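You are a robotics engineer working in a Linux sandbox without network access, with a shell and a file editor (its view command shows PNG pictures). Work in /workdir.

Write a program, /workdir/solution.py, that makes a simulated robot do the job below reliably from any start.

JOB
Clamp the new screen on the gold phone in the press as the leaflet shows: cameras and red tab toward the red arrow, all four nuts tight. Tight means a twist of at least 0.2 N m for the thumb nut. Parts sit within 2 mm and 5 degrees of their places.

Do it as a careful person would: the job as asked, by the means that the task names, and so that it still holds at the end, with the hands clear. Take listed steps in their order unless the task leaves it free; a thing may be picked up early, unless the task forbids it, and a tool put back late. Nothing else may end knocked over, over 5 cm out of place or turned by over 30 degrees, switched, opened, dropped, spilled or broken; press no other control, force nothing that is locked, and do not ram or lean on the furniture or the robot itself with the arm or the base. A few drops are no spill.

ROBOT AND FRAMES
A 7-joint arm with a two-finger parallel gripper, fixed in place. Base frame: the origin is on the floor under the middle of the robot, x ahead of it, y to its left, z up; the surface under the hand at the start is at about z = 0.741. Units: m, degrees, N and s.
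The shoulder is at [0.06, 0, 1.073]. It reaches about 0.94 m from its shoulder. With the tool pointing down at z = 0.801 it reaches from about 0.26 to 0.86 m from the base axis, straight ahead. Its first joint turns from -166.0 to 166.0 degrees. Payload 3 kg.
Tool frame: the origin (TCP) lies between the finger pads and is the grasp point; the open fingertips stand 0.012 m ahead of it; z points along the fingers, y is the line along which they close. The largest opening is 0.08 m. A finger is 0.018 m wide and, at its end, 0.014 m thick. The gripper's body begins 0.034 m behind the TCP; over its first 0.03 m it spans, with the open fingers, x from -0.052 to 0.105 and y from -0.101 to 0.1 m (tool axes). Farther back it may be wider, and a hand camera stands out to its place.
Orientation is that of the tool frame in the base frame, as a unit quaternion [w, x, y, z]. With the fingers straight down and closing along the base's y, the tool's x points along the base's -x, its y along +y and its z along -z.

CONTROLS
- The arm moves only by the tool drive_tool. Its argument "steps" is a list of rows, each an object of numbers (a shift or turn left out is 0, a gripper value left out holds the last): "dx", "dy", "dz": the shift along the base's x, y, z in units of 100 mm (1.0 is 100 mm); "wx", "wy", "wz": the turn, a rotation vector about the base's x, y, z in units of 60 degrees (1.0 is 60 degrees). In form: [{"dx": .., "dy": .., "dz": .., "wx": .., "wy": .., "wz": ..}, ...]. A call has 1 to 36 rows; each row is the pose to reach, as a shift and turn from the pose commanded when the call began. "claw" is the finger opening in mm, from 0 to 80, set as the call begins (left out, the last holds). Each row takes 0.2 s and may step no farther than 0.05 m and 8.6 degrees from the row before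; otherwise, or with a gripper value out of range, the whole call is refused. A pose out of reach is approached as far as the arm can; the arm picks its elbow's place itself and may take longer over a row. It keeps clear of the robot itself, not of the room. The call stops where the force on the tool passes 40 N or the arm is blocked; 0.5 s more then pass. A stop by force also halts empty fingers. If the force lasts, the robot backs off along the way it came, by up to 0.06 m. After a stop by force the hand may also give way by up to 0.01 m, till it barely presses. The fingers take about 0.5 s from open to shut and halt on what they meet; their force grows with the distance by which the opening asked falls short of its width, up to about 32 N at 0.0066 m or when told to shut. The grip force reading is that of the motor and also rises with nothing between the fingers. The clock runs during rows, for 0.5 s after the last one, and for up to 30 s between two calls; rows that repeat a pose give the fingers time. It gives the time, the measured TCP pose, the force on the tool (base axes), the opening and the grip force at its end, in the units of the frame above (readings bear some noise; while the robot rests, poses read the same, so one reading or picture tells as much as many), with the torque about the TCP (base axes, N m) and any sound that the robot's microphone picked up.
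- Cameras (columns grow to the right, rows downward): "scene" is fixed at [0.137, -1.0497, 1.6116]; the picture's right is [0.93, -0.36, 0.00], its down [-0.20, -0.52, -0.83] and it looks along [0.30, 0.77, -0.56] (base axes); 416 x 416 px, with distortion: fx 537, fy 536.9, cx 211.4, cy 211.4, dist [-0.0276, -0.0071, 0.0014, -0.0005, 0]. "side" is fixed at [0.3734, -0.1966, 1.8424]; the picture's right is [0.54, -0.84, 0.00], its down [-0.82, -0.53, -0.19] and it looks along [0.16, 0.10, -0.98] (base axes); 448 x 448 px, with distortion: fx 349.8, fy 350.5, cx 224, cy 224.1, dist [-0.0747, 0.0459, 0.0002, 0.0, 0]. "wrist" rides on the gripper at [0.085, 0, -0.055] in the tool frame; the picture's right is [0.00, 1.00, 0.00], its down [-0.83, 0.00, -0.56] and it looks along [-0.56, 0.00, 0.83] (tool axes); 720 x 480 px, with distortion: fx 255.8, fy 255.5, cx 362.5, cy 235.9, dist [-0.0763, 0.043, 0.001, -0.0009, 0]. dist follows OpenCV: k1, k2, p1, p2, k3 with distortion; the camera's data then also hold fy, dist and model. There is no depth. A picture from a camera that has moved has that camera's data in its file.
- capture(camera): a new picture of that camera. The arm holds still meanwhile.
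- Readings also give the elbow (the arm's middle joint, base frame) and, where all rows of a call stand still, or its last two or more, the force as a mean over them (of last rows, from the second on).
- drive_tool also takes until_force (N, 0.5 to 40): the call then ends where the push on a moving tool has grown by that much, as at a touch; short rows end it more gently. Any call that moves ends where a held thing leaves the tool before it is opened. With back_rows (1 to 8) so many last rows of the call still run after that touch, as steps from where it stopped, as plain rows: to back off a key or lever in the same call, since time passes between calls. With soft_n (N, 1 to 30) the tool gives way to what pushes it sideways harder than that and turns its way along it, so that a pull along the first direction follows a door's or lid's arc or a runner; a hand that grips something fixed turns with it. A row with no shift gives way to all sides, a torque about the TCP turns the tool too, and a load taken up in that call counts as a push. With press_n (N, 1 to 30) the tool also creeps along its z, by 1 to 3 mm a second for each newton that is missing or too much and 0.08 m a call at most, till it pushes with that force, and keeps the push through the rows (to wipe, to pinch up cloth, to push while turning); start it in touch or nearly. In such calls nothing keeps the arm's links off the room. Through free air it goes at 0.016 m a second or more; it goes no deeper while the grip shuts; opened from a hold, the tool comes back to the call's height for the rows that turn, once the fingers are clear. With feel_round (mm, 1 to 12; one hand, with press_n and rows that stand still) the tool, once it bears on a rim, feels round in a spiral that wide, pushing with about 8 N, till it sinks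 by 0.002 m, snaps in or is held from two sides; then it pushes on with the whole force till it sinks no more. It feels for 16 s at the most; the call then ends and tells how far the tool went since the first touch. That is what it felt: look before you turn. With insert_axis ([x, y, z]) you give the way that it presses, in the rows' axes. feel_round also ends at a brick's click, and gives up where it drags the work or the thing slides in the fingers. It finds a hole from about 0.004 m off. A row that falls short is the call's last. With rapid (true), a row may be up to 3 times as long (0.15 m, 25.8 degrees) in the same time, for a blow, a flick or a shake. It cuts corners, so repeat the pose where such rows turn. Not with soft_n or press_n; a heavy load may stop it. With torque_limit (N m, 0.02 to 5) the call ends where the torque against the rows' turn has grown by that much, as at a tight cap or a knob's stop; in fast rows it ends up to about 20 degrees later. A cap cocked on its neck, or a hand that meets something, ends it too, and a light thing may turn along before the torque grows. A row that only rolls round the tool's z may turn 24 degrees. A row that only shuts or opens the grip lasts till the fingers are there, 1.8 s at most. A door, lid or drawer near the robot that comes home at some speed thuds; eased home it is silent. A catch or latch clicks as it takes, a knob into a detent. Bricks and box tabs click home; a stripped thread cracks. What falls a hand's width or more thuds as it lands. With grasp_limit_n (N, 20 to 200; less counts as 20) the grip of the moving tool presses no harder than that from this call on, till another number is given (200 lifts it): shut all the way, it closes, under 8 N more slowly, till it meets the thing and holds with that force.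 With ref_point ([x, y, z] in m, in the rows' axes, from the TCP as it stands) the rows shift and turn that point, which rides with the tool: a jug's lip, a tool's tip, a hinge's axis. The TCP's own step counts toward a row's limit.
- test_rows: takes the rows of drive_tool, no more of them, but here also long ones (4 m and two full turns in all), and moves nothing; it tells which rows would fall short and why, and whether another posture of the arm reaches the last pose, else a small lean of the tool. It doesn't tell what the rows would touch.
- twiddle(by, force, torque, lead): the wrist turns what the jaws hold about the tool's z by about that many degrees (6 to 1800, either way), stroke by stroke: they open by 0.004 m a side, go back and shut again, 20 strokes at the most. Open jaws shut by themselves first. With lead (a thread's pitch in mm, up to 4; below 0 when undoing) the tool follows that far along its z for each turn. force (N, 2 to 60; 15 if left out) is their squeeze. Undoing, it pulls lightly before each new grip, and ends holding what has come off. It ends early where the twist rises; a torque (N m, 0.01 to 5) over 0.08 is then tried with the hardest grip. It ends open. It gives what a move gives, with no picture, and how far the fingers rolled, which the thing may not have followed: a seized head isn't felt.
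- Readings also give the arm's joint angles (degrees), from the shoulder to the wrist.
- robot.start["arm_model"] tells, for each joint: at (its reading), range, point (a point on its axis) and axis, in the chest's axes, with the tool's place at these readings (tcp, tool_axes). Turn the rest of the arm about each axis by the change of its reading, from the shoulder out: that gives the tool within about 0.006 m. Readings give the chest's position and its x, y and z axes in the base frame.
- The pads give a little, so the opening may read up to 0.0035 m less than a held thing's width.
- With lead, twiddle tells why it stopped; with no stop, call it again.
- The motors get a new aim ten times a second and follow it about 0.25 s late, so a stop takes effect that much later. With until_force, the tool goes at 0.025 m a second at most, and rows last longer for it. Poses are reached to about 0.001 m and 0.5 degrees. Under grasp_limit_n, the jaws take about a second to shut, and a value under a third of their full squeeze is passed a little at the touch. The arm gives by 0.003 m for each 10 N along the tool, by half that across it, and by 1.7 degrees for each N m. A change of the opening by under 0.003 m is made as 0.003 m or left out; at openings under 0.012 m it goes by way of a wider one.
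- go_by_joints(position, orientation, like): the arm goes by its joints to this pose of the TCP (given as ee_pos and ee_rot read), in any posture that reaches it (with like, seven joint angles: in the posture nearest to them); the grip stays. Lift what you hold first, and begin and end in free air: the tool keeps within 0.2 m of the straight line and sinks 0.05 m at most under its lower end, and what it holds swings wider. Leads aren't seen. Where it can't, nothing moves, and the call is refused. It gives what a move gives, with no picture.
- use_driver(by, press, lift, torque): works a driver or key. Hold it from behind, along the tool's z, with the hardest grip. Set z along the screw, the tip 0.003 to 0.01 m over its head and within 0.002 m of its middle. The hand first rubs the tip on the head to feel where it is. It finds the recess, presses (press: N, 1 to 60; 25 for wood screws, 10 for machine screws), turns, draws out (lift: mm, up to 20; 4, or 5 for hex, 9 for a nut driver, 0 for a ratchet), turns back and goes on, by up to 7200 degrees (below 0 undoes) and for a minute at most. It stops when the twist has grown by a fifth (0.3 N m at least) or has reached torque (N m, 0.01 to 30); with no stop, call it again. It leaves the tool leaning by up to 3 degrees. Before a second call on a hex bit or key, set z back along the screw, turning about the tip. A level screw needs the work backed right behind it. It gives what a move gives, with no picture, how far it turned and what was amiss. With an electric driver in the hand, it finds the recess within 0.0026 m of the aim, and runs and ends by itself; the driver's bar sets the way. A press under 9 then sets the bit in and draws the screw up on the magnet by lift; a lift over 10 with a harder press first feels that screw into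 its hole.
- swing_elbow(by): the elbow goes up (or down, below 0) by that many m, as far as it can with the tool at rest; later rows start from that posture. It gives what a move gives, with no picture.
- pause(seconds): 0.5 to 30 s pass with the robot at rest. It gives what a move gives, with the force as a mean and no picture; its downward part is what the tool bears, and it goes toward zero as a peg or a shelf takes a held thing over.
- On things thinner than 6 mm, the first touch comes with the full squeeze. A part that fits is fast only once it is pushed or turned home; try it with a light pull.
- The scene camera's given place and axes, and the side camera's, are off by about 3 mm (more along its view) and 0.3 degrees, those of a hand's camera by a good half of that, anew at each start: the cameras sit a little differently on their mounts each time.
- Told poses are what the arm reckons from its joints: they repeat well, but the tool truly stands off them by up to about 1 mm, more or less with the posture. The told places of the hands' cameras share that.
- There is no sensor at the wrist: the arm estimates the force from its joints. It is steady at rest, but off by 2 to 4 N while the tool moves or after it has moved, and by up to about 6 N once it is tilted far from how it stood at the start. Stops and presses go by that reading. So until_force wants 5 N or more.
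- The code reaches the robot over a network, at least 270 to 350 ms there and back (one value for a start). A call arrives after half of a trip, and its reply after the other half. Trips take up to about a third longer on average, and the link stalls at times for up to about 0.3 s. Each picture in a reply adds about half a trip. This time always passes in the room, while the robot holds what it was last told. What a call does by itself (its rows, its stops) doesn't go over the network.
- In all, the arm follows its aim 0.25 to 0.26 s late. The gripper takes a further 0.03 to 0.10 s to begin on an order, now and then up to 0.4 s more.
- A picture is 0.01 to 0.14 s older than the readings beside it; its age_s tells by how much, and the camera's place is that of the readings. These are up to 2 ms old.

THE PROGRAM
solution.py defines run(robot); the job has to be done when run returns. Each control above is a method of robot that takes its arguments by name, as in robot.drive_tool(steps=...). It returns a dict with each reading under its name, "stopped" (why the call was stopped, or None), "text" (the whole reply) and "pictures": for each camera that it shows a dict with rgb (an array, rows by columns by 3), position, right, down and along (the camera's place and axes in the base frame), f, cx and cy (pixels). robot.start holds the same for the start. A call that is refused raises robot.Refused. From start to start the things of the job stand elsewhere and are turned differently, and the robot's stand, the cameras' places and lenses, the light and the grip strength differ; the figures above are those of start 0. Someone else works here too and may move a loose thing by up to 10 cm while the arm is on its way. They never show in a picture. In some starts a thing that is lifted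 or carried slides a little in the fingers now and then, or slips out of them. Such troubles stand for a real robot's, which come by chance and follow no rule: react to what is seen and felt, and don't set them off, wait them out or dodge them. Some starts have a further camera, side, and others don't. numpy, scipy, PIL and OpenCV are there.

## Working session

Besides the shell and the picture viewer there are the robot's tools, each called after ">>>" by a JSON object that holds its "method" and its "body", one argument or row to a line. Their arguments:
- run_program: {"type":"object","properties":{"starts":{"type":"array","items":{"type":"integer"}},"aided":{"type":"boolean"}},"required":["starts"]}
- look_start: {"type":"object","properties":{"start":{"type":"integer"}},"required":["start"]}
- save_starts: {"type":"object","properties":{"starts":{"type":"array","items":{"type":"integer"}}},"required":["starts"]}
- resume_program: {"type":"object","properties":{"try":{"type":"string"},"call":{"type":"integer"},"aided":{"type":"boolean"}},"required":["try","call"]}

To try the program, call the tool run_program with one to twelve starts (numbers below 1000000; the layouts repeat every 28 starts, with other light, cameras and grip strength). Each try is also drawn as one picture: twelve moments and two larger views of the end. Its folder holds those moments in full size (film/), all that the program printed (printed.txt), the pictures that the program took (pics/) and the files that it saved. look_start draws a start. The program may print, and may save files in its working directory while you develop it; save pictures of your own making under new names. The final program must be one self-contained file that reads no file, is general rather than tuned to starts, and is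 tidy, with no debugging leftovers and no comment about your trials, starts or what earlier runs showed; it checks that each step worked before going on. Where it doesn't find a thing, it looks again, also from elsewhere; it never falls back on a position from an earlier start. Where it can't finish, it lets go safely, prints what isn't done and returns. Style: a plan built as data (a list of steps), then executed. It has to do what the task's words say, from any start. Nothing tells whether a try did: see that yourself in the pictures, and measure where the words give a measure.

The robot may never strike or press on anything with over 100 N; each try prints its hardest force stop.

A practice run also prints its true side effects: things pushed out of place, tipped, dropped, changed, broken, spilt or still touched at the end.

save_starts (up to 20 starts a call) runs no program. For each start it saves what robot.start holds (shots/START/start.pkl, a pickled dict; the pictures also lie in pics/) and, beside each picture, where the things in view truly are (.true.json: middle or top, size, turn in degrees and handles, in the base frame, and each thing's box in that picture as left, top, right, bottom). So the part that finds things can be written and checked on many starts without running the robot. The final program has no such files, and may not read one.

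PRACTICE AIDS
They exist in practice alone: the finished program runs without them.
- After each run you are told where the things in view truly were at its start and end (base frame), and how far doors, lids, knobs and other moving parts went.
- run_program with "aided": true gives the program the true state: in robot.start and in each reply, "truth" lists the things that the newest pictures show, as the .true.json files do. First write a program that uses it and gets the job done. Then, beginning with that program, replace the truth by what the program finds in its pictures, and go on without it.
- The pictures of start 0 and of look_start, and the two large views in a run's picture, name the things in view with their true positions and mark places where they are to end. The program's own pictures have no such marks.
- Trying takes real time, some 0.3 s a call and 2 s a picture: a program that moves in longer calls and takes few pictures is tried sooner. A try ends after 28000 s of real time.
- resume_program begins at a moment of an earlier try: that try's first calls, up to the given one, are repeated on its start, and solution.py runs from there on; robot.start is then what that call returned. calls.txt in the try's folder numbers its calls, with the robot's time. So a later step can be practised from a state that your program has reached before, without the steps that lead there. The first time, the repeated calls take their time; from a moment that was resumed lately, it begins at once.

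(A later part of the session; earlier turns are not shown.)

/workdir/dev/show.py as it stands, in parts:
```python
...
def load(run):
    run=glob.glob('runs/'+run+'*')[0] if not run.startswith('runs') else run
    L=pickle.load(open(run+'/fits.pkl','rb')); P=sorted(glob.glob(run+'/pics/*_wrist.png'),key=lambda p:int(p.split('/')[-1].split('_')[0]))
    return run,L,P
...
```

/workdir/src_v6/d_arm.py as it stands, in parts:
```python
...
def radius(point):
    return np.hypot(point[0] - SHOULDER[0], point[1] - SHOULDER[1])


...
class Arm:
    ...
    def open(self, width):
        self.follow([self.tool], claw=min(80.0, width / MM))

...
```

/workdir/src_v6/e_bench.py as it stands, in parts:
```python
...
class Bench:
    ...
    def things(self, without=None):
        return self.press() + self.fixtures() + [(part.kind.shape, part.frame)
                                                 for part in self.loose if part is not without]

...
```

```bash
cd /workdir && cat src/g_job.py src/z_plan.py; cat dev/cont.sh dev/st.py dev/t25.py dev/dbg.py
```

```text
# ---------------------------------------------------------------------------------------------
# The job
# ---------------------------------------------------------------------------------------------

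POST_TOP = 77 * MM
POST_REACH = 0.786          # how far from the shoulder a nut can be turned with an upright hand
POST_ROOM = 0.05            # what a post needs in front of the leaflet for the hand to swing round
POST_OPENING = 0.026
SNUG = 70.4 * MM            # the height of a nut that is about to meet its buffer
PITCH = 1 * MM
STROKE = 180
NUT_OPENING = NUT.grips[0][4] * MM + FINGER_GAP
TIGHT = 0.23                # the twist that proves 0.2 N m in spite of the noise in its reading
WRENCH = 0.42               # the twist up to which the nuts are turned
NEAR_HOME = 0.04            # how far from its first place the press may stay


class Job(Handler):

    # Making room -----------------------------------------------------------------------------

    def posts(self, base):
        return apply(base, np.c_[POSTS * MM, np.zeros(4)])

    def shortfall(self, base):
        """How much nearer the base has to come for the hand to work at all four posts."""
        return max(max(radius(post) - POST_REACH, apply(inverse(self.foot), post)[1] + POST_ROOM)
                   for post in self.posts(base))

    def wanted_base(self):
        inward = -level((0, 0, 0), azimuth(self.base[:3, 3]))[:3, 0]
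        shortfall = self.shortfall(self.base)
        return shifted(self.base, inward * (shortfall + 4 * MM) * (shortfall > 0))

    def clear_round_press(self):
        """Move the small parts that are in the way of the press, or that it would shut in."""
        base = self.wanted_base()
        press = [(BASE.shape, base), (PLATE.shape, base @ seat_of(PLATE))]
        press += [(NUT.shape, base @ seat_of(NUT, post)) for post in range(4)]
        footprint = Relief(press + self.press(), self.table)

        def grasp_cost(part, things):
            found = grasps(part.kind, part.frame, Relief(things, self.table - 4 * MM))
            return found[0].cost if found else 20

        def in_the_way(part):
            around = self.fixtures() + [(other.kind.shape, other.frame) for other in self.loose
                                        if other is not part and not other.kind.period]
            return (footprint.height(part.kind.middle(part.frame), 16) > self.table + MM
                    or grasp_cost(part, around + press) > max(5.5, grasp_cost(part, around) + 1))

        for part in [part for part in self.loose if not part.kind.period and in_the_way(part)]:
            if self.within_grasp(part):
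                self.inspect(part)
                self.rearrange(part, press)

    def slide_press(self, tool, opening, shift):
        """Grip the press at this tool pose, slide it, and see where it has come to stand."""
        arm = self.arm
        self.travel(shifted(tool, 0.045 * UP), opening)
        if arm.creep(tool, 9):
            raise Trouble("the hand met something on its way down to the press")
        arm.shut(FIRM)
        arm.drag(shift)
        self.base = shifted(self.base, (arm.tool - tool)[:3, 3] * (1, 1, 0))
        arm.open(opening)
        arm.lift(0.05)
        self.remeasure_base()

    def draw_press_near(self):
        """Draw the base by its posts, each along its diagonal so that the base does not turn."""
        wanted, footprint = self.wanted_base(), shape_points(BASE.shape)
        large = [(part.kind.shape, part.frame) for part in self.loose if part.kind.period]
        others = Relief(large + self.fixtures(), self.table - 4 * MM)
        for _ in range(8):
            options = []
            for post, length in itertools.product(self.posts(self.base), range(6, 31, 3)):
                pull = unit(post - self.base[:3, 3]) * length * MM
                moved = shifted(self.base, pull)
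                if others.room(apply(moved, footprint)):
                    left = max(self.shortfall(moved) + 2 * MM, 0) + 0.2 * gap_between(moved, wanted)
                    options.append((left, post, pull))
            if self.shortfall(self.base) <= 0 or not options:
                break
            _, post, pull = cheapest(options)
            heading, relief = np.degrees(np.arctan2(pull[1], pull[0])), self.relief()
            tools = [(strain(tool, hand_points(POST_OPENING), relief) + 3 * (turn % 180 == 0), tool)
                     for turn in (90, -90, 0, 180)
                     for tool in [hand(post + 0.055 * UP, heading + turn)]]
            self.slide_press(cheapest(tools)[1], POST_OPENING, pull)
        if self.shortfall(self.base) > 8 * MM:
            raise Trouble("the base cannot be drawn within reach")

    def slide_press_back(self):
        """If the press was drawn far, push it back by the plate's handle, with a finger's face."""
        for _ in range(4):
            shift = (self.home - self.base)[:3, 3] * (1, 1, 0)
            if np.linalg.norm(shift) < NEAR_HOME:
                return
            shift -= 0.7 * NEAR_HOME * unit(shift)
            around, options = Relief(self.fixtures(), self.table), []
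            for grasp in grasps(PLATE, self.base @ self.fitted[PLATE, None], self.relief()):
                tool, opening = grasp.frame @ grasp.grip, grasp.width + FINGER_GAP
                cost = grasp.cost + strain(shifted(tool, shift), hand_points(opening), around)
                options.append((cost - 8 * abs(tool[:3, 1] @ unit(shift)), tool, opening))
            cost, tool, opening = cheapest(options + [(np.inf, None, None)])
            if cost == np.inf:
                break
            self.slide_press(tool, opening, shift)
        raise Trouble("the press cannot be pushed back")

    def remeasure_base(self):
        angle, distance = azimuth(self.base[:3, 3]), min(radius(self.base[:3, 3]) - 0.02, 0.72)
        self.measure_base([self.look_from(angle, distance, 0.16, turn) for turn in (0, 80)], 6, 4)

    # Building the stack ----------------------------------------------------------------------

    def offset(self, frame, seat):
        """How far a part is beside its seat and over it, and how far it is turned or tilted."""
        local = inverse(self.base @ seat) @ frame
        return np.hypot(*local[:2, 3]), local[2, 3], max(tilt_of(local), abs(yaw_of(local)))

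    def lower_onto(self, kind, post, doubtful=False):
        """Line the held part up over its seat and let it down. Returns that seat."""
        arm = self.arm
        seats = [self.base @ seat_of(kind, post) @ turn for turn in kind.turns]
        if kind is NUT:
            seats = [seat for seat in seats if twist(seat @ inverse(self.held.frame)) > 90]
        _, seat = easiest(seats, [inverse(self.held.frame)], self.held_width, self.relief())
        seat = inverse(self.base) @ seat

        def tool(height):
            return shifted(self.base @ seat @ inverse(self.held.frame), height * UP)

        self.travel(tool(POST_TOP + 0.018 - kind.seat * MM))
        for attempt in range(3):
            self.measure_base([self.measure_held(doubtful or attempt > 0)])
            arm.move(tool((kind.hover + 6) * MM), 0.012)
            self.measure_base([self.measure_held()])
            arm.move(tool(kind.hover * MM))
            arm.creep(tool(-8 * MM), 7)
            if arm.tool[2, 3] - tool(0)[2, 3] > kind.fall * MM and kind in (MOULD, PLATE, BUFFER):
                arm.feel_in(9)
            self.check_hold()
            if kind.period:
                self.measure_held()
            beside, over, _ = self.offset(arm.tool @ self.held.frame, seat)
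            if beside < 2 * MM and over < kind.fall * MM:
                return seat
            arm.move(tool((kind.hover + 10) * MM), 0.01)
        raise Trouble(f"the {kind.name} does not go onto its seat")

    def accept(self, part, post):
        """Count a part as fitted if it sits in its place. Returns whether it does."""
        kind = part.kind
        seat = min((seat_of(kind, post) @ turn for turn in kind.turns),
                   key=lambda seat: self.offset(part.frame, seat)[2])
        beside, over, turned = self.offset(part.frame, seat)
        if kind is NUT:
            seat, over = shifted(seat, min(over, 0) * UP), max(over, 0)
        if beside > 1.7 * MM or abs(over) > 2.5 * MM or turned > (3 if kind.period else 9):
            return False
        self.loose.remove(part)
        self.fitted[kind, post] = seat
        return True

    def is_in(self, kind, post):
        """Whether a part sits in this place, after a close look at any that seems to."""
        place = self.base @ seat_of(kind, post)
        for part in [part for part in self.loose if part.kind is kind]:
            if gap_between(part.frame, place) < 8 * MM and (kind, post) not in self.fitted:
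                self.inspect(part)
                self.accept(part, post)
        return (kind, post) in self.fitted

    def put_in(self, kind, post=None):
        if self.is_in(kind, post):
            return
        self.fetch(kind, post)
        seat = self.lower_onto(kind, post)
        part, views = self.let_go(), [self.look()]
        result = best_fit(views, kind.shape, self.base @ seat, leeway(kind, 2, 2, 0.5, 1),
                          self.things(part), kind.usual_share - 0.05)
        if result.suits(kind) and marked(views, kind, result.frame):
            part.frame = result.frame
            if self.accept(part, post):
                return
        part.frame = self.base @ seat
        if not self.is_in(kind, post):
            raise Trouble(f"the {kind.name} does not sit in its place")

    # The nuts --------------------------------------------------------------------------------

    def start_nut(self, post):
        """Set a nut on its post and turn it, with a light push, until the thread holds it."""
        arm = self.arm
        self.fetch(NUT, post)
        arm.shut(FIRM)
        for attempt in range(3):
            seat = self.lower_onto(NUT, post, doubtful=attempt > 0)
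            _, over, _ = self.offset(arm.tool @ self.held.frame, seat)
            pushed = self.base @ shifted(seat, (over - (1 + attempt / 2) * MM) * UP)
            tools = [pushed @ level(angle / 360 * PITCH * UP, angle) @ inverse(self.held.frame)
                     for angle in np.linspace(0, -twist(arm.tool) - 125, 40)]
            arm.follow(tools[:20])
            arm.follow(tools[20:])
            caught = arm.tug()
            self.check_hold()
            if caught:
                self.fitted[NUT, post], self.held = shifted(seat, -PITCH / 2 * UP), None
                arm.open(NUT_OPENING)
                return arm.lift(0.025, 0.0125)
        raise Trouble("the thread does not take the nut")

    def nut_grip(self, post):
        """The tool pose in which a stroke on a nut begins."""
        place = apply(self.base @ self.fitted[NUT, post], NUT.grips[0][2] * MM * UP)
        return hand(place, azimuth(place) + MIDDLE_TWIST + 85)

    def measure_nut(self, post):
        """Go over the nut on a post. Returns its height."""
        self.travel(shifted(self.nut_grip(post), 0.028 * UP), NUT_OPENING)
        views, seat = [self.look()], self.fitted.pop((NUT, post))
        result = best_fit(views, NUT.shape, self.base @ seat, leeway(NUT, 0.5, 2, 0.1, 0),
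                          self.things(), NUT.usual_share)
        beside, over, _ = self.offset(result.frame, seat)
        if not result.suits(NUT) or beside > 2 * MM:
            raise Trouble("the nut is not on its post")
        self.fitted[NUT, post] = shifted(seat, over * UP)
        return seat[2, 3] + over

    def reach_nut(self, post):
        self.arm.move(shifted(self.nut_grip(post), 0.014 * UP))
        if self.arm.creep(self.nut_grip(post), 9, 3 * MM):
            raise Trouble("the hand met something on its way down to a nut")

    def screw_on(self, post):
        """Start a nut on its post and run it down to just over its buffer."""
        arm, lead = self.arm, PITCH * STROKE / 360
        if not self.is_in(NUT, post):
            self.start_nut(post)
        for _ in range(4):
            height = min(self.measure_nut(post), NUT.seat * MM)
            if height < SNUG + PITCH:
                return
            self.reach_nut(post)
            strokes = int((height - SNUG) / lead)
            for _ in range(strokes):
                arm.roll(STROKE, sink=lead, claw=0, grasp_limit_n=FIRM)
                arm.roll(-STROKE, claw=NUT_OPENING / MM)
            self.fitted[NUT, post] = shifted(self.fitted[NUT, post], -strokes * lead * UP)
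            arm.lift(0.028, 0.014)
        raise Trouble("the nut does not go down its thread")

    def turn_hard(self, post):
        """Give a nut one stroke. Returns whether it was tight before that."""
        arm, grip = self.arm, {"claw": 0, "grasp_limit_n": FIRM}
        self.measure_nut(post)
        self.reach_nut(post)
        was_tight = arm.roll(70, step=4, torque_limit=TIGHT, **grip)
        arm.open(NUT_OPENING)
        arm.roll(STROKE - 70, step=8, torque_limit=WRENCH, **grip)
        arm.open(NUT_OPENING)
        arm.lift(0.028, 0.014)
        return was_tight

    def tighten(self):
        """Go over the nuts crosswise until, in three rounds, all four were tight already."""
        for post in range(4):
            if (NUT, post) not in self.fitted:
                self.screw_on(post)
        proofs = 0
        for _ in range(16):
            self.remeasure_base()
            proofs += all([self.turn_hard(post) for post in range(4)])
            if proofs == 3:
                return
        raise Trouble("the nuts do not become tight")

    # Getting clear ---------------------------------------------------------------------------

    def withdraw(self):
        """Put back whatever the hand holds, and draw the hand up."""
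        if self.holds():
            self.lay_down(self.taken_from)
        self.held = None
        self.arm.open(self.arm.opening + FINGER_GAP)
        self.arm.lift(np.clip(self.table + 0.2 - self.arm.tool[2, 3], 0, 0.1))

    def recover(self):
        """Get the hand empty and clear, and look at everything again."""
        self.withdraw()
        if self.leaflet is not None:
            try:
                self.remeasure_base()
            except Trouble:
                self.find_base()
                self.remeasure_base()
            self.find_parts()
        elif self.base is not None:
            self.find_base()


PLAN = [
    ("find the press base", Job.find_base),
    ("measure the base and the camera", Job.calibrate),
    ("find the leaflet", Job.find_leaflet),
    ("find the parts", Job.find_parts),
    ("clear the room round the press", Job.clear_round_press),
    ("bring the press within reach", Job.draw_press_near),
    ("set the mould on the two pins", Job.put_in, MOULD),
    ("lay the phone in the mould, cameras toward the arrow", Job.put_in, PHONE),
    ("lay the screen on the phone, red tab toward the arrow", Job.put_in, SCREEN),
    ("lay the pad on the screen", Job.put_in, PAD),
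    ("slide the plate onto the four posts", Job.put_in, PLATE),
    *[(f"put a buffer on post {post + 1}", Job.put_in, BUFFER, post) for post in range(4)],
    *[(f"screw a nut onto post {post + 1}", Job.screw_on, post) for post in range(4)],
    ("tighten the four nuts crosswise", Job.tighten),
    ("put the press back near its first place", Job.slide_press_back),
    ("take the hand away", Job.withdraw),
]
ATTEMPTS = 5


def run(robot):
    job = Job(robot)
    for number, (title, action, *arguments) in enumerate(PLAN):
        for attempt in range(ATTEMPTS):
            try:
                if attempt:
                    job.recover()
                action(job, *arguments)
                break
            except (Trouble, robot.Refused) as trouble:
                print(f"Trouble with the step '{title}': {trouble}.")
        else:
            with suppress(Trouble, robot.Refused):
                job.withdraw()
            print("Not done: " + "; ".join(step[0] for step in PLAN[number:]) + ".")
            return
    print("The screen is clamped on the phone, and all four nuts are tight.")
#!/bin/sh
# cont.sh run call first_step_index [extra files]: continue the plan from a logged state
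python3 dev/restore.py $1 $2 > /tmp/rs.py
cat > /tmp/ct.py <<F

PLAN=PLAN[$3:]
_Job=Job
def _mk(robot):
    global Job
    Job=_Job; return restore(robot)
Job=_mk
F
shift 3
./mk.sh dev/dbg.py /tmp/rs.py "$@" /tmp/ct.py
exec(open('dev/off.py').read())
def state(run,i):
    ST=pickle.load(open(glob.glob('runs/'+run+'*')[0]+'/states.pkl','rb'))
    s=ST[i][1] if isinstance(i,int) else [x for t,x in ST if i in t][0]
    K={k.name:k for k in PARTS}; job=Job.__new__(Job)
    job.base,job.home,job.leaflet,job.ground=s['base'],s['home'],s['leaflet'],s['ground']
    job.loose=[Part(K[k],f) for k,f in s['loose']]; job.rests=[(REST,f) for f in s['rests']]; job.fitted={(K[k],p):f for (k,p),f in s['fitted'].items()}
    job.held=None; return job
exec(open('dev/lib.py').read())
KN={'mould':MOULD,'phone':PHONE,'screen':SCREEN,'pad':PAD,'plate':PLATE,'buffer':BUFFER,'nut':NUT}
class Stop(Exception): pass
def mk(s):
    T=things(s); job=Job.__new__(Job); job.held=None; job.fitted={}; job.rests=[]; job.loose=[]
    for t in T:
        k=KIND.get(t['name']); F=level([*t['centre'][:2],t['foot_top_z'][0]],t['yaw'])
        if k=='base': job.base=job.home=F
        elif k=='rest': job.rests.append((REST,level([*t['centre'][:2],.756],t['yaw'])))
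        elif k: job.loose.append(Part(KN[k],F))
    yaw=45*round((azimuth(job.base[:3,3])-90-5)/45); F=level(job.base[:3,3],yaw); job.leaflet=None
    y=max(apply(inverse(F)@f,np.vstack(sh.corners))[:,1].max() for sh,f in job.things())
    y=min(y,max(.1,apply(inverse(F)@job.base,np.vstack(BASE.shape.corners))[:,1].max()+.04))
    job.leaflet=F@pose((0,y,0),(61,0,0))
    pl=np.vstack([apply(inverse(job.foot),[job.base[:3,3]]+[p.frame[:3,3] for p in job.loose])[:,:2],(0,-FREE_DEPTH)]); job.ground=pl.min(0),pl.max(0)
    def stop(*a,**k): raise Stop
    job.travel=stop
    return job
if __name__=='__main__':
  from collections import Counter
  C=Counter(); rng=np.random.default_rng(int(sys.argv[1]))
  for s in range(int(sys.argv[1]),28,2):
    job=mk(s); job.base=job.wanted_base()
    for kind in (MOULD,PHONE,SCREEN,PAD,PLATE,BUFFER,NUT):
        parts=[p for p in job.loose if p.kind is kind]
        for n,part in enumerate(parts):
            F=part.frame; R=job.relief(part)
            for a in [None]+list(rng.uniform(0,360,8 if kind.period else 2)):
                part.frame=F if a is None else shifted(F,level((0,0,0),a)[:3,0]*.1); 
                if a is not None:
                    part.frame[2,3]=job.table
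                    if R.height(apply(part.frame,shape_points(kind.shape)),3).max()>job.table: continue
                r=radius(part.frame[:3,3]); t0=time.time()
                if grasps(kind,part.frame,R): C[kind.name,'grasp']+=1; continue
                try: job.pose_over(part); job.drag_free(part)
                except Stop: C[kind.name,'drag']+=1; print(s,kind.name,a and round(a),'r %.3f drag %.0fs'%(r,time.time()-t0),flush=True)
                except Trouble as e: C[kind.name,'FAIL']+=1; print(s,kind.name,a and round(a),'r %.3f'%r,e,'%.0fs'%(time.time()-t0),flush=True)
            job.loose.remove(part); post=None if kind.period else n; job.fitted[kind,post]=seat_of(kind,post)
  print(sorted(C.items()))


import pickle as _pk, time as _tm, traceback as _tb
_CAP=3200; _LOG=[]; _JL=[]; _R=[None]; _D=[0]
def _P(F): return '%s y%.1f t%.1f'%((F[:3,3]*1000).round(1).tolist(),yaw_of(F),tilt_of(F))
class _Rec:
    def __init__(s,r): s.r=r; s.start=r.start; s.last=r.start; s.Refused=r.Refused; s.n=0; s.pics=0; s.truth=r.start.get('truth')
    def __getattr__(s,name):
        def call(**k):
            if s.last['time']>_CAP: raise SystemError('time cap')
            o=getattr(s.r,name)(**k); s.n+=1
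            if name=='capture': s.pics+=1; s.truth=o.get('truth')
            elif 'ee_pos' in o:
                s.last=o; snd=[l for l in o['text'].split('\n') if l.startswith(('sound','heard','mic')) or 'thud' in l or 'click' in l or 'crack' in l]
                _JL.append((s.n,name,o['time'],o['ee_pos'],o['joint angles'],o['opening'],o['grip_force']))
                if 'feel_round' in k: print('      feel:',[l for l in o['text'].split('\n') if 'fe' in l or 'sank' in l])
                if (o['stopped'] and 'torque_limit' not in k) or snd or name!='drive_tool': print('      #%d %s t%.0f z%.1f F%s op%.1f | %s %s'%(s.n,name,o['time'],o['ee_pos'][2]*1e3,o['ft_force'],o['opening']*1e3,(o['stopped'] or '')[:75],snd or ''),*([round(k['by']),o.get('fingers rolled'),o['joint angles'][2::4]] if name in('twiddle','swing_elbow') else []))
            return o
        return call
def _wrap(cls,name,post=None):
    f=getattr(cls,name)
    def g(self,*a,**k):
        r=f(self,*a,**k)
        if post: post(self,r,*a)
        return r
    setattr(cls,name,g)
_bf=best_fit
def best_fit(views,shape,guess,spread,*a,**k):
    r=_bf(views,shape,guess,spread,*a,**k); import sys; who=sys._getframe(1).f_code.co_name
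    if who!='find':
        d=inverse(guess)@r.frame; print('      #%d p%d %s %.2f n%d d%s r%s'%(_R[0].n,_R[0].pics,who,r.share,r.count,(d[:3,3]*1e3).round(1).tolist(),turn_between(np.eye(4),d).round(1).tolist()))
        _LOG.append((who,_R[0].pics,[(v.frame,v.told,v.blockers[0][1],_R[0].last["opening"]) for v in views],[k.name for k in (BASE,*PARTS) if k.shape is shape],guess,r.frame,_R[0].truth))
    return r
def _gr(self,r,part,g): print('    took',part.kind.name,'cost %.1f'%g.cost,'grip',(g.grip[:3,3]*1e3).round(1).tolist(),'tilt %.0f twist %.0f r %.3f'%(tilt_of(g.grip@DOWN),twist(self.arm.tool),radius(self.arm.tool[:3,3])),'op %.1f'%(self.arm.opening*1e3))
_wrap(Job,'take',_gr)
_wrap(Job,'offset',lambda s,r,*a:r[2]<12 and print('      offset %.1f over %.1f turn %.1f'%(r[0]*1e3,r[1]*1e3,r[2])))
_wrap(Job,'lay_down',lambda s,r,*a:print('    laid',_P(r.frame)))
_wrap(Job,'remeasure_base',lambda s,r,*a:print('    base',_P(s.base),'short %.1f'%(s.shortfall(s.base)*1e3) if s.leaflet is not None else ''))
_wrap(Job,'spot',lambda s,r,v,k,w:(s.missing(k) or w!='flat') and print('    missing',k.name,s.missing(k),'views',len(v),w,'cpu%.0f'%_tm.process_time()))
_wrap(Job,'measure_nut',lambda s,r,p:print('    nut',p,'%.1f'%(r*1e3),[(t['name'][:9],t['foot_top_z'][0],t['tilt']) for t in _R[0].truth or [] if t['name'] in('thumb nut','pressure plate') and t['centre'][2]>.79]))
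_wrap(Job,'inspect',lambda s,r,p:print('    seen',_P(p.frame),[(t['foot_top_z'][0],t['tilt']) for t in _R[0].truth or [] if np.linalg.norm(t['centre'][:2]-p.frame[:2,3])<.01 and 'rest' not in t['name']]))
_J=[None]
_wrap(Job,'turn_hard',lambda s,r,p:print('    hard',p,int(r),'j7',[round(_JL[i][4][6]) for i in range(-6,0)]))
_ST=[]
def _state(j): return dict(base=j.base,home=j.home,leaflet=j.leaflet,ground=j.ground,loose=[(p.kind.name,p.frame) for p in j.loose],rests=[r[1] for r in j.rests],fitted={(k.name,p):f for (k,p),f in j.fitted.items()},tool=j.arm.tool.copy(),correction=j.arm.correction,mount=j.arm.mount,n=_R[0].n,pics=_R[0].pics)
_rc=Job.recover
def _recover(s): _ST.append(('trouble',_state(s))); return _rc(s)
Job.recover=_recover
_wrap(Job,'tip_up',lambda s,r,p,t,l,a:print('Tipped',p.kind.name,_P(p.frame),'last %.0f'%l))
_wrap(Job,'drag_free',lambda s,r,p:print('Dragged',p.kind.name,_P(p.frame)))
_wrap(Job,'find_parts',lambda s,r:print('    parts',[(p.kind.name,_P(p.frame)) for p in s.loose if tilt_of(p.frame)>0]))
def _step(title,f):
    def g(job,*a):
        _J[0]=job; _ST.append((title,_state(job))); print('== #%d t%.0f cpu%.0f %s'%(_R[0].n,_R[0].last['time'],_tm.process_time(),title)); return f(job,*a)
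    return g
PLAN=[(t,_step(t,f),*a) for t,f,*a in PLAN]
_run=run
def run(robot):
    import io,sys
    _R[0]=_Rec(robot); out=sys.stdout; f=open('debug.txt','w'); sys.stdout=f
    try: _run(_R[0])
    except Exception: _tb.print_exc(file=f)
    finally: sys.stdout=out; f.close(); _pk.dump(_LOG,open('fits.pkl','wb')); _pk.dump(_ST,open('states.pkl','wb')); _pk.dump(_JL,open('joints.pkl','wb'))
    L=open('debug.txt').read().split('\n'); print('\n'.join(l[:150] for l in L if l and l[0] not in ' ='),'| last:',[l for l in L if l.startswith('==')][-1],''.join(l.split()[2] for l in L if l.startswith('    hard')),'grip',max(j[6] for j in _JL))

_wrap(Arm,'tug',lambda s,r:print('    tug',r) if r else print('Tug missed'))
```

```bash
cd /workdir && cat src/b_shape.py | sed -n 90,232p; cat dev/t31.py; tail -30 runs/042_start184*/debug.txt; cat dev/off.py dev/lib.py
```

```text
FIRM, GENTLE = 200, 20          # limits of the grip force
SIGNS = np.array([(1, 1), (-1, -1), (-1, 1), (1, -1)])
POSTS = SIGNS * (56, 45)


def base_shape():
    shape = Shape().prism(oblong(180, 124, 7.5), 0, 15)
    shape.contour(oblong(180, 124, 7.5), 15, ANY, is_mark=False)
    shape.contour([(-87.5, 0), (-74, -13.6), (-74, 13.6)], 15, RED)
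    for post in POSTS:
        shape.prism(circle(6, post, 12), 15, 76.5).contour(circle(10.6, post, 12), 17.7, LIGHT)
    return shape


def covered_base_shape():
    """What shows of the base under the plate, and of the posts over it."""
    shape = Shape().prism(oblong(180, 124, 7.5), 0, 15)
    shape.contour(oblong(180, 124, 7.5), 15, ANY, is_mark=False)
    for post in POSTS:
        shape.prism(circle(5.6, post, 12), 56, 76.3, ANY)
    return shape


def mould_shape():
    shape = Shape().prism(oblong(135.2, 44), 1, 10.3, BLUE)
    for sign in SIGNS:
        shape.prism(oblong(23.2, 18.8, at=sign * (56, 25.1)), 1, 10.3, BLUE)
        shape.prism(oblong(23.2, 4.8, at=sign * (56, 32.1)), 1, 26.2, BLUE)
        shape.prism(oblong(4.8, 18.8, at=sign * (65.2, 25.1)), 1, 26.2, BLUE)
    for x in (-44, 44):
        shape.contour(circle(6.4, (x, 0), 16), 10.3, DARK)
    return shape


def phone_shape():
    shape = Shape().prism(oblong(124.2, 58.4, 7.7), 0, 7.5)
    shape.contour(oblong(124.2, 58.4, 7.7), 7.5, ANY, is_mark=False)
    for length, width, at in ((51.4, 38.3, (11.1, 0)), (16.4, 26.3, (-29.7, 7)),
                              (11.9, 20.3, (50.5, 0))):
        shape.contour(oblong(length, width, at=at), 7.5, LIGHT)
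    for y in (2.4, -12.7):
        shape.contour(circle(8.5, (-49.4, y), 12), 7.5, DARK)
    return shape


def screen_shape():
    shape = Shape().prism(oblong(123.9, 57.6, 7.8), 0, 3)
    shape.contour(oblong(123.9, 57.6, 7.8), 3, ANY, is_mark=False)
    return shape.contour(oblong(14, 23.3, 3, (-53, 0)), 3, RED)


def pad_shape():
    return Shape().prism(oblong(123.4, 57.4, 8), 1.2, 9.4, YELLOW)


def plate_shape():
    shape = Shape().prism(oblong(144, 116, 6), 0, 8).prism(oblong(60, 15.5, 2.5), 8, 26)
    shape.contour(oblong(144, 116, 6), 8, ANY, is_mark=False)
    for post in POSTS:
        shape.contour(circle(6.9, post, 16), 8, DARK)
    return shape


def buffer_shape():
    shape, hole = Shape(1).prism(circle(17.7), 1.3, 15.5, GREEN), circle(6.5, sides=16)
    return shape.contour(hole, 15.5, DARK).contour(hole[::-1], 1.3, DARK)


def nut_shape():
    shape = Shape(1.5).prism(circle(26.9), 5.9, 14.4, YELLOW).prism(circle(16), 0, 6, YELLOW)
    return shape.contour(circle(6), 15.1, DARK).contour(circle(6.3)[::-1], 0, DARK)


def leaflet_shape():
    """The sheet, with the origin in the middle of its lower edge and z out of its face."""
    outline = oblong(420, 297, at=(0, 150))
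    return Shape().prism(outline, -10, 0).contour(outline, 0, LIGHT)


@dataclass(frozen=True, eq=False)
class Kind:
    """What a part looks like and how it is handled. The lengths are in millimetres."""
    name: str
    shape: Shape
    period: int                 # the turn after which it is the same again; 0 for a round part
    hues: tuple                 # of the patch by which it is spotted; empty for a dark patch
    patch: tuple                # that patch's length, width and height over the underside
    usual_share: float = 0.9    # of its edge points that agree with a right fit
    red_mark: tuple = ()
    tilts: tuple = ()           # at which a round part can come to rest after a fall
    grips: tuple = ()           # (x, y, z, heading, width)
    force: int = FIRM
    seat: float = 0             # the height of its underside in the press
    hover: float = 20           # how far over the seat it is lined up
    fall: float = 5             # from how far over the seat it is guided home when let go

    @property
    def turns(self):
        return [level((0, 0, 0), turn) for turn in range(0, 360, self.period or 15)]

    def middle(self, frame):
        return apply(frame, self.patch[2] * MM * UP)

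    def apart(self, frame, other):
        """Whether two parts of this kind can lie at these poses."""
        return np.linalg.norm(self.middle(frame) - self.middle(other)) > 0.7 * self.patch[1] * MM

    def bottom(self, frame):
        return apply(frame, np.vstack(self.shape.corners))[:, 2].min()


def grips_across(height, width, step, count=2, headings=(0,)):
    """The grip in the middle of a part, and so many steps to either side of it."""
    return tuple((step * x, 0, height, heading, width)
                 for x in sorted(range(-count, count + 1), key=abs) for heading in headings)


BRACKET_GRIPS = tuple((65.2 * x, 17.5 * y, 26, 90, 4.8) for x, y in SIGNS)

COVERED_BASE = covered_base_shape()
LEAFLET = leaflet_shape()
WALL = Shape().prism(oblong(1400, 60, at=(0, 205)), 0, 500)
REST_HEIGHT = 14 * MM
REST = Shape().prism(oblong(104, 46), -REST_HEIGHT / MM, 0)
BASE = Kind("press base", base_shape(), 360, (), (180, 124, 15), red_mark=(-79, 0, 15))
MOULD = Kind("mould", mould_shape(), 180, (207, 240), (135, 69, 15), 0.8,
             grips=grips_across(13.5, 44, 12) + BRACKET_GRIPS, seat=15)
PHONE = Kind("phone", phone_shape(), 360, (33, 178), (121, 55, 7),
             grips=grips_across(10, 58.4, 11, headings=(0, 180)), seat=25.3)
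SCREEN = Kind("screen", screen_shape(), 360, (), (124, 58, 3), red_mark=(-53, 0, 3),
              grips=grips_across(11, 57.6, 11, headings=(0, 180)), force=GENTLE, seat=33.3)
PAD = Kind("pad", pad_shape(), 180, (18, 36), (123, 57, 8), 0.8,
           grips=grips_across(14, 57.4, 11), force=GENTLE, seat=36)
PLATE = Kind("plate", plate_shape(), 180, (), (60, 18, 20), 0.85,
             grips=grips_across(22, 15.5, 10) + ((0, 0, 22, 90, 60),), seat=46, hover=37, fall=24)
BUFFER = Kind("buffer", buffer_shape(), 0, (105, 170), (20, 18, 9), 0.8, tilts=(90,),
              grips=grips_across(15.5, 17.7, 5, 1), force=GENTLE, seat=54, hover=29, fall=18)
NUT = Kind("nut", nut_shape(), 0, (35, 65), (28, 21, 10), 0.75, tilts=(47, 90, 180),
           grips=grips_across(15.5, 26.9, 5, 1), force=GENTLE, seat=75.5, hover=8, fall=1.2)


exec(open('dev/st.py').read())
for lean in (0,-16,-32,-40,-46,-52,-60,-70):
    print(lean,[round(max(r for r in np.arange(.7,1.1,.001) if stretch(hand(polar(0,r,.741+h),180,lean))<s),3) for h in (.015,.026) for s in (.712,.72)],'lowest',(apply(hand((0,0,0),180,lean),BODY_POINTS)[:,2].min()*1e3).round(1),(apply(hand((0,0,0),180,lean),hand_points(0)[len(BODY_POINTS):])[:,2].min()*1e3).round(1),'| cam down',(apply(hand((0,0,0),0,-lean),BODY_POINTS)[:,2].min()*1e3).round(1))
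job=state('042_start184',-1); p=[p for p in job.loose if p.kind is MOULD][0]; print(p.frame[:3,3],yaw_of(p.frame),azimuth(p.frame[:3,3]),radius(p.frame[:3,3]),apply(inverse(job.foot),p.frame[:3,3]))
      #137 swing_elbow t282 z1001.1 F[3.3, -0.1, -1.4] op80.0 |   0 None [22.4, -10.1]
    parts [('phone', '[295.1, 629.6, 755.5] y-28.3 t0.4'), ('screen', '[356.6, 709.7, 755.3] y-39.2 t0.3'), ('nut', '[713.3, 239.3, 741.1] y152.2 t0.0'), ('nut', '[508.6, 273.9, 741.1] y116.1 t0.0')]
== #147 t296 cpu58 set the mould on the two pins
      #151 p40 measure 0.92 n432 d[0.5, -1.0, 0.3] r[0.6, 0.2, -0.4]
    seen [432.3, 838.8, 741.1] y152.5 t0.0 []
Trouble with the step 'set the mould on the two pins': the hand cannot get at the mould.
      #157 p42 measure_base 0.99 n545 d[-0.3, -0.1, 0.0] r[-0.0, -0.0, -0.0]
    base [550.3, 540.7, 741.1] y-34.8 t0.0 short -2.7
      #160 swing_elbow t349 z1001.3 F[1.1, -1.8, 0.9] op80.0 |   0 None [8.8, -3.8]
    parts [('phone', '[294.9, 629.3, 756.1] y-28.7 t1.0'), ('screen', '[356.3, 709.2, 756.0] y-39.1 t0.6'), ('plate', '[761.7, 453.5, 741.1] y143.8 t0.0'), ('nut', '[508.9, 274.1, 741.1] y31.2 t0.0')]
== #170 t363 cpu90 set the mould on the two pins
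      #174 p50 measure 0.82 n383 d[0.1, -1.5, 0.0] r[0.3, 0.2, -0.6]
    seen [432.2, 838.2, 741.1] y152.6 t0.0 []
Trouble with the step 'set the mould on the two pins': the hand cannot get at the mould.
      #180 p52 measure_base 0.90 n495 d[0.2, 0.2, 0.0] r[0.0, -0.0, -0.2]
    base [550.6, 540.8, 741.1] y-35.0 t0.0 short -2.6
    parts [('mould', '[431.8, 836.9, 741.1] y152.9 t0.0'), ('phone', '[295.0, 629.1, 756.3] y-28.4 t0.5'), ('screen', '[356.3, 709.1, 756.1] y-39.3 t0.5'), ('buffer', '[390.9, 517.1, 741.1] y16.4 t0.0'), ('buffer', '[548.9, 317.4, 741.1] y136.8 t0.0'), ('nut', '[713.2, 239.3, 741.1] y159.5 t0.0'), ('nut', '[508.3, 273.8, 741.1] y154.7 t0.0')]
== #192 t427 cpu119 set the mould on the two pins
      #196 p60 measure 0.94 n451 d[0.2, -1.3, -0.1] r[0.5, 0.3, -0.6]
    seen [432.1, 838.3, 741.0] y152.2 t0.0 []
Trouble with the step 'set the mould on the two pins': the hand cannot get at the mould.
      #202 p62 measure_base 0.99 n539 d[0.1, -0.1, 0.0] r[0.0, 0.0, 0.2]
    base [550.6, 540.7, 741.1] y-34.8 t0.0 short -2.5
      #205 swing_elbow t479 z1001.1 F[1.4, -1.1, 0.1] op80.0 |   0 None [13.1, -5.8]
    parts [('mould', '[431.9, 836.7, 741.1] y152.7 t0.0'), ('phone', '[295.0, 629.1, 755.8] y-28.3 t0.5'), ('screen', '[356.3, 709.1, 755.7] y-39.5 t0.4'), ('buffer', '[391.1, 516.9, 741.1] y16.0 t0.0'), ('buffer', '[748.4, 308.4, 741.1] y162.4 t0.0')]
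== #215 t493 cpu150 set the mould on the two pins
      #219 p70 measure 0.92 n431 d[0.5, -1.6, 0.4] r[0.6, 0.3, -0.6]
    seen [432.3, 838.8, 741.1] y152.4 t0.0 []
Trouble with the step 'set the mould on the two pins': the hand cannot get at the mould.
Not done: set the mould on the two pins; lay the phone in the mould, cameras toward the arrow; lay the screen on the phone, red tab toward the arrow; lay the pad on the screen; slide the plate onto the four posts; put a buffer on post 1; put a buffer on post 2; put a buffer on post 3; put a buffer on post 4; screw a nut onto post 1; screw a nut onto post 2; screw a nut onto post 3; screw a nut onto post 4; tighten the four nuts crosswise; put the press back near its first place; take the hand away.
exec(open('dev/show.py').read().split("if __name__")[0])
def picview(path,corr,mount,opening=.08):
    j=json.load(open(path[:-4]+'.json')); j['rgb']=cv2.imread(path)[:,:,::-1]; v=View(j); v.frame=v.told@corr; v.blockers=[(hand_shape(opening),v.told@inverse(mount))]; return v
def offline(run):
    run,L,P=load(run); e=L[-1]; corr=inverse(e[2][0][1])@e[2][0][0]; mount=inverse(e[2][0][2])@e[2][0][1]
    job=Job.__new__(Job); job.leaflet=None; job.loose=[]; job.rests=[]; job.fitted={}; job.held=None
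    job.base=[x for x in L if 'base' in x[0] or x[0]=='calibrate'][-1][5]
    job.ground=cv2.convexHull(np.float32([[400,-350],[800,-350],[800,350],[400,350]]))
    return job,L,lambda n:picview(P[n],corr,mount)
import sys,pickle,glob,time; sys.path.insert(0,'dev')
from mont import *
from truth import *
for f in sorted(glob.glob('src/*.py')): exec(compile(open(f).read(),f,'exec'))
LOGS={int(p.split('start')[1].split('/')[0]):p for p in sorted(glob.glob('runs/01[01]_start*/log.pkl'))}
class Replay:
    def __init__(s,st): s.start=st
    def capture(s,**k): return s.next
def views_of(path):
    st,L=pickle.load(open(path,'rb')); R=Replay(st); a=Arm(R); V=[]
    for n,r,o in L:
        a.note(r); R.next=o; v=a.look(); v.tag=n; v.reading=r; v.raw=o['pictures']['wrist']['position']; V.append(v)
    return a,V
def true_frames(s):
    return [(KIND[t['name']],level([*t['centre'][:2],t['foot_top_z'][0]],t['yaw'])) for t in things(s%28) if t['name'] in KIND]
def draw(v,shape,F,blockers=(),z=-450,pad=15):
    l,p,n,w=match_edges(v,shape,F,blockers,2); q=v.project(apply(F,l))
    x0,y0=np.maximum(q.min(0)-pad,0).astype(int); x1,y1=(q.max(0)+pad).astype(int)
    if z<0: z=-z/max(x1-x0,(y1-y0)*1.3)
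    im=zoom(np.clip(v.image,0,255).astype(np.uint8),(x0,y0,x1,y1),z)
    for a,b,ww in zip(q,p,w):
        g=ww>0 and np.linalg.norm(a-b)<.8; a=((a-(x0,y0)+.5)*z-.5)
        cv2.circle(im,tuple((a*16).astype(int)),16,(255,0,255) if g else (255,255,0),-1,cv2.LINE_AA,4)
    return im
```

```bash
cd /workdir && python3 dev/t31.py; ls runs/042_start184*/ runs/042_start184*/film; cat dev/restore.py; grep -n "" runs/042_start184*/calls.txt | sed -n 140,156p
```

```text
0 [np.float64(0.791), np.float64(0.799), np.float64(0.793), np.float64(0.801)] lowest 30.0 -12.0 | cam down 30.0
-16 [np.float64(0.839), np.float64(0.847), np.float64(0.841), np.float64(0.849)] lowest 22.8 -14.0 | cam down 15.7
-32 [np.float64(0.871), np.float64(0.879), np.float64(0.873), np.float64(0.882)] lowest 6.8 -14.9 | cam down -14.9
-40 [np.float64(0.879), np.float64(0.887), np.float64(0.882), np.float64(0.89)] lowest -3.1 -15.0 | cam down -32.0
-46 [np.float64(0.881), np.float64(0.89), np.float64(0.885), np.float64(0.893)] lowest -10.4 -14.8 | cam down -44.5
-52 [np.float64(0.88), np.float64(0.889), np.float64(0.884), np.float64(0.893)] lowest -17.7 -14.5 | cam down -56.4
-60 [np.float64(0.873), np.float64(0.882), np.float64(0.878), np.float64(0.887)] lowest -27.0 -13.8 | cam down -71.4
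-70 [np.float64(0.857), np.float64(0.865), np.float64(0.861), np.float64(0.87)] lowest -37.9 -12.6 | cam down -88.1
[0.4318764  0.83669724 0.74107662] 152.71037668137703 66.03688432050355 0.9156169087860697 [-0.29482904 -0.05473014 -0.00145504]
runs/042_start184/:
calls.txt
debug.txt
film
film.png
fits.pkl
joints.pkl
pics
printed.txt
solution.py
states.pkl

runs/042_start184/film:
00_0s.png
01_24s.png
02_42s.png
03_88s.png
04_113s.png
05_146s.png
06_173s.png
07_218s.png
08_276s.png
09_351s.png
10_427s.png
11_532s.png
# restore.py run title|index -> prints python source of restore(robot) for experiments
import pickle,sys,glob,numpy as np
run=glob.glob('runs/'+sys.argv[1]+'*')[0]; ST=pickle.load(open(run+'/states.pkl','rb'))
s=[x for t,x in ST if x['n']<=int(sys.argv[2])][-1]
np.set_printoptions(precision=7,threshold=9999,linewidth=999)
print('''
def restore(robot):
    from numpy import array, float32
    s=%r
    K={k.name:k for k in PARTS}
    job=Job.__new__(Job); arm=job.arm=Arm.__new__(Arm); arm.robot=robot; arm.note(robot.start); arm.mount,arm.correction=s['mount'],s['correction']
    job.base,job.home,job.leaflet,job.ground=s['base'],s['home'],s['leaflet'],s['ground']
    job.loose=[Part(K[k],f) for k,f in s['loose']]; job.rests=[(REST,f) for f in s['rests']]; job.fitted={(K[k],p):f for (k,p),f in s['fitted'].items()}
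    job.held=None; job.held_width=0; job.taken_from=None
    return job
'''%s)
140:140 286.4 s drive_tool
141:141 286.8 s capture
142:142 289.5 s drive_tool
143:143 289.9 s capture
144:144 292.6 s drive_tool
145:145 293.0 s capture
146:146 295.6 s drive_tool
147:147 296.0 s capture
148:148 314.0 s drive_tool
149:149 314.4 s capture
150:150 316.4 s drive_tool
151:151 316.8 s capture
152:152 333.2 s drive_tool
153:153 335.3 s drive_tool
154:154 338.4 s drive_tool
155:155 338.7 s capture
156:156 342.3 s drive_tool
```

```bash
cd /workdir && (time python3 dev/t25.py 0 > /tmp/m0.txt 2>&1 &  python3 dev/t25.py 1 > /tmp/m1.txt 2>&1; wait); cat /tmp/m0.txt /tmp/m1.txt | cut -c1-400
```

```text
Still running in the background as job /tmp/bash_jobs.1000/fb5132e01093 (pid 9385).
```

```bash
cat /tmp/m0.txt /tmp/m1.txt | cut -c1-700
```

```text
0 screen 311 r 0.688 drag 3s
0 buffer None r 0.575 drag 51s
2 screen 344 r 0.779 drag 4s
2 screen 358 r 0.790 drag 6s
2 screen 342 r 0.777 drag 5s
2 pad 336 r 0.631 drag 6s
2 plate 334 r 0.886 drag 22s
2 plate 348 r 0.884 drag 18s
2 plate 311 r 0.878 drag 18s
2 plate 353 r 0.882 drag 23s
2 plate 345 r 0.885 drag 20s
2 nut 335 r 0.861 the hand cannot get at the nut 43s
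6 screen 60 r 0.829 drag 17s
6 screen 70 r 0.830 drag 16s
6 pad 2 r 0.678 drag 2s
6 buffer 23 r 0.708 drag 13s
8 mould 59 r 0.927 the hand cannot get at the mould 12s
8 screen 347 r 0.776 drag 2s
10 screen 14 r 0.817 drag 8s
10 nut None r 0.816 the hand cannot get at the nut 48s
12 mould 80 r 0.950 the hand cannot get at the mould 10s
12 screen 49 r 0.858 drag 14s
12 screen 86 r 0.865 drag 11s
12 plate None r 0.890 drag 16s
12 plate 351 r 0.969 the hand cannot get at the plate 11s
14 screen 62 r 0.878 drag 14s
14 buffer None r 0.679 drag 59s
16 screen 69 r 0.870 drag 16s
16 screen 42 r 0.862 drag 17s
16 screen 78 r 0.869 drag 20s
16 screen 27 r 0.849 drag 14s
16 buffer None r 0.678 the hand cannot get at the buffer 38s
16 buffer None r 0.688 the hand cannot get at the buffer 70s
20 screen 31 r 0.817 drag 6s
20 buffer None r 0.674 the hand cannot get at the buffer 66s
22 mould 52 r 0.927 the hand cannot get at the mould 9s
22 mould 49 r 0.928 the hand cannot get at the mould 11s
22 buffer None r 0.782 the hand cannot get at the buffer 30s
22 buffer None r 0.767 the hand cannot get at the buffer 17s
22 nut None r 0.758 the hand cannot get at the nut 15s
24 screen 163 r 0.663 drag 2s
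26 mould 352 r 0.960 the hand cannot get at the mould 8s
26 screen 12 r 0.835 drag 9s
26 screen 355 r 0.821 drag 5s
26 buffer None r 0.624 drag 30s
[(('buffer', 'FAIL'), 5), (('buffer', 'drag'), 4), (('buffer', 'grasp'), 135), (('mould', 'FAIL'), 5), (('mould', 'grasp'), 43), (('nut', 'FAIL'), 3), (('nut', 'grasp'), 149), (('pad', 'drag'), 2), (('pad', 'grasp'), 71), (('phone', 'grasp'), 58), (('plate', 'FAIL'), 1), (('plate', 'drag'), 6), (('plate', 'grasp'), 47), (('screen', 'drag'), 19), (('screen', 'grasp'), 61)]
3 buffer None r 0.709 the hand cannot get at the buffer 7s
5 phone 73 r 0.581 drag 1s
5 screen 350 r 0.721 drag 3s
9 phone 304 r 0.492 drag 4s
9 plate 318 r 0.921 drag 8s
11 plate 341 r 0.930 the hand cannot get at the plate 15s
11 plate 24 r 0.962 the hand cannot get at the plate 9s
11 plate 19 r 0.961 the hand cannot get at the plate 10s
13 screen 13 r 0.755 drag 2s
15 mould 108 r 0.948 the hand cannot get at the mould 13s
15 mould 168 r 0.860 drag 7s
15 mould 98 r 0.956 the hand cannot get at the mould 12s
15 mould 103 r 0.952 the hand cannot get at the mould 12s
15 screen 61 r 0.843 drag 15s
15 screen 14 r 0.802 drag 3s
15 screen 33 r 0.825 drag 10s
15 buffer 313 r 0.820 the hand cannot get at the buffer 7s
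21 mould 27 r 0.919 the hand cannot get at the mould 9s
21 mould 25 r 0.919 the hand cannot get at the mould 10s
21 mould 32 r 0.919 the hand cannot get at the mould 11s
23 mould 14 r 0.924 drag 16s
23 mould 37 r 0.926 the hand cannot get at the mould 19s
23 mould 1 r 0.917 drag 18s
23 phone 219 r 0.476 drag 4s
23 screen 191 r 0.634 drag 2s
23 screen 179 r 0.640 drag 2s
23 screen 185 r 0.637 drag 2s
25 pad 30 r 0.680 drag 3s
27 screen 350 r 0.773 drag 2s
27 nut None r 0.600 the hand cannot get at the nut 98s
[(('buffer', 'FAIL'), 2), (('buffer', 'grasp'), 141), (('mould', 'FAIL'), 7), (('mould', 'drag'), 3), (('mould', 'grasp'), 52), (('nut', 'FAIL'), 1), (('nut', 'grasp'), 142), (('pad', 'drag'), 1), (('pad', 'grasp'), 73), (('phone', 'drag'), 3), (('phone', 'grasp'), 52), (('plate', 'FAIL'), 3), (('plate', 'drag'), 1), (('plate', 'grasp'), 43), (('screen', 'drag'), 9), (('screen', 'grasp'), 56)]
```

```bash
cd /workdir && ls runs | wc -l; cat runs/042_start184/printed.txt | cut -c1-300 | head -20; cat > dev/t32.py <<'E'
exec(open('dev/st.py').read())
import re
seen=set()
for d in sorted(glob.glob('runs/*_start*/states.pkl')):
    s=int(d.split('start')[1].split('/')[0])
    try: ST=pickle.load(open(d,'rb'))
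    except Exception: continue
    T=[(KIND[t['name']],np.array(t['centre'][:2])) for t in things(s%28) if t['name'] in KIND]
    if s in seen: continue
    seen.add(s); out={}
    for title,x in ST:
        for k,f in x['loose']:
            dd=min(np.linalg.norm(p-f[:2,3]) for kk,p in T if kk==k)
            if dd>.02 and k not in ('nut','buffer') and k not in out and np.linalg.norm(f[:2,3]-x['base'][:2,3])>.06:
                p=[p for kk,p in T if kk==k][0]
                out[k]='%s moved %.0f r %.3f->%.3f (%s)'%(k,dd*1e3,radius(p),radius(f[:3,3]),title[:20])
    print(d.split('/')[1],*out.values())
E
python3 dev/t32.py | awk 'NF>1'; python3 dev/t32.py | wc -l
```

```text
114
Trouble with the step 'set the mould on the two pins': the mould is not where it was.
Trouble with the step 'set the mould on the two pins': the hand cannot get at the mould.
Trouble with the step 'set the mould on the two pins': the hand cannot get at the mould.
Trouble with the step 'set the mould on the two pins': the hand cannot get at the mould.
Trouble with the step 'set the mould on the two pins': the hand cannot get at the mould.
Not done: set the mould on the two pins; lay the phone in the mould, cameras toward the arrow; lay the screen on the phone, red tab toward the arrow;  | last: == #215 t493 cpu150 set the mould on the two pins  grip 33.6
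024_start100 plate moved 97 r 0.837->0.871 (slide the plate onto)
033_start142 pad moved 63 r 0.532->0.478 (lay the pad on the s)
033_start144 pad moved 87 r 0.459->0.518 (lay the pad on the s)
041_start148 plate moved 81 r 0.705->0.624 (slide the plate onto)
041_start156 plate moved 368 r 0.837->0.510 (slide the plate onto)
042_start184 mould moved 96 r 0.854->0.916 (set the mould on the)
60
```

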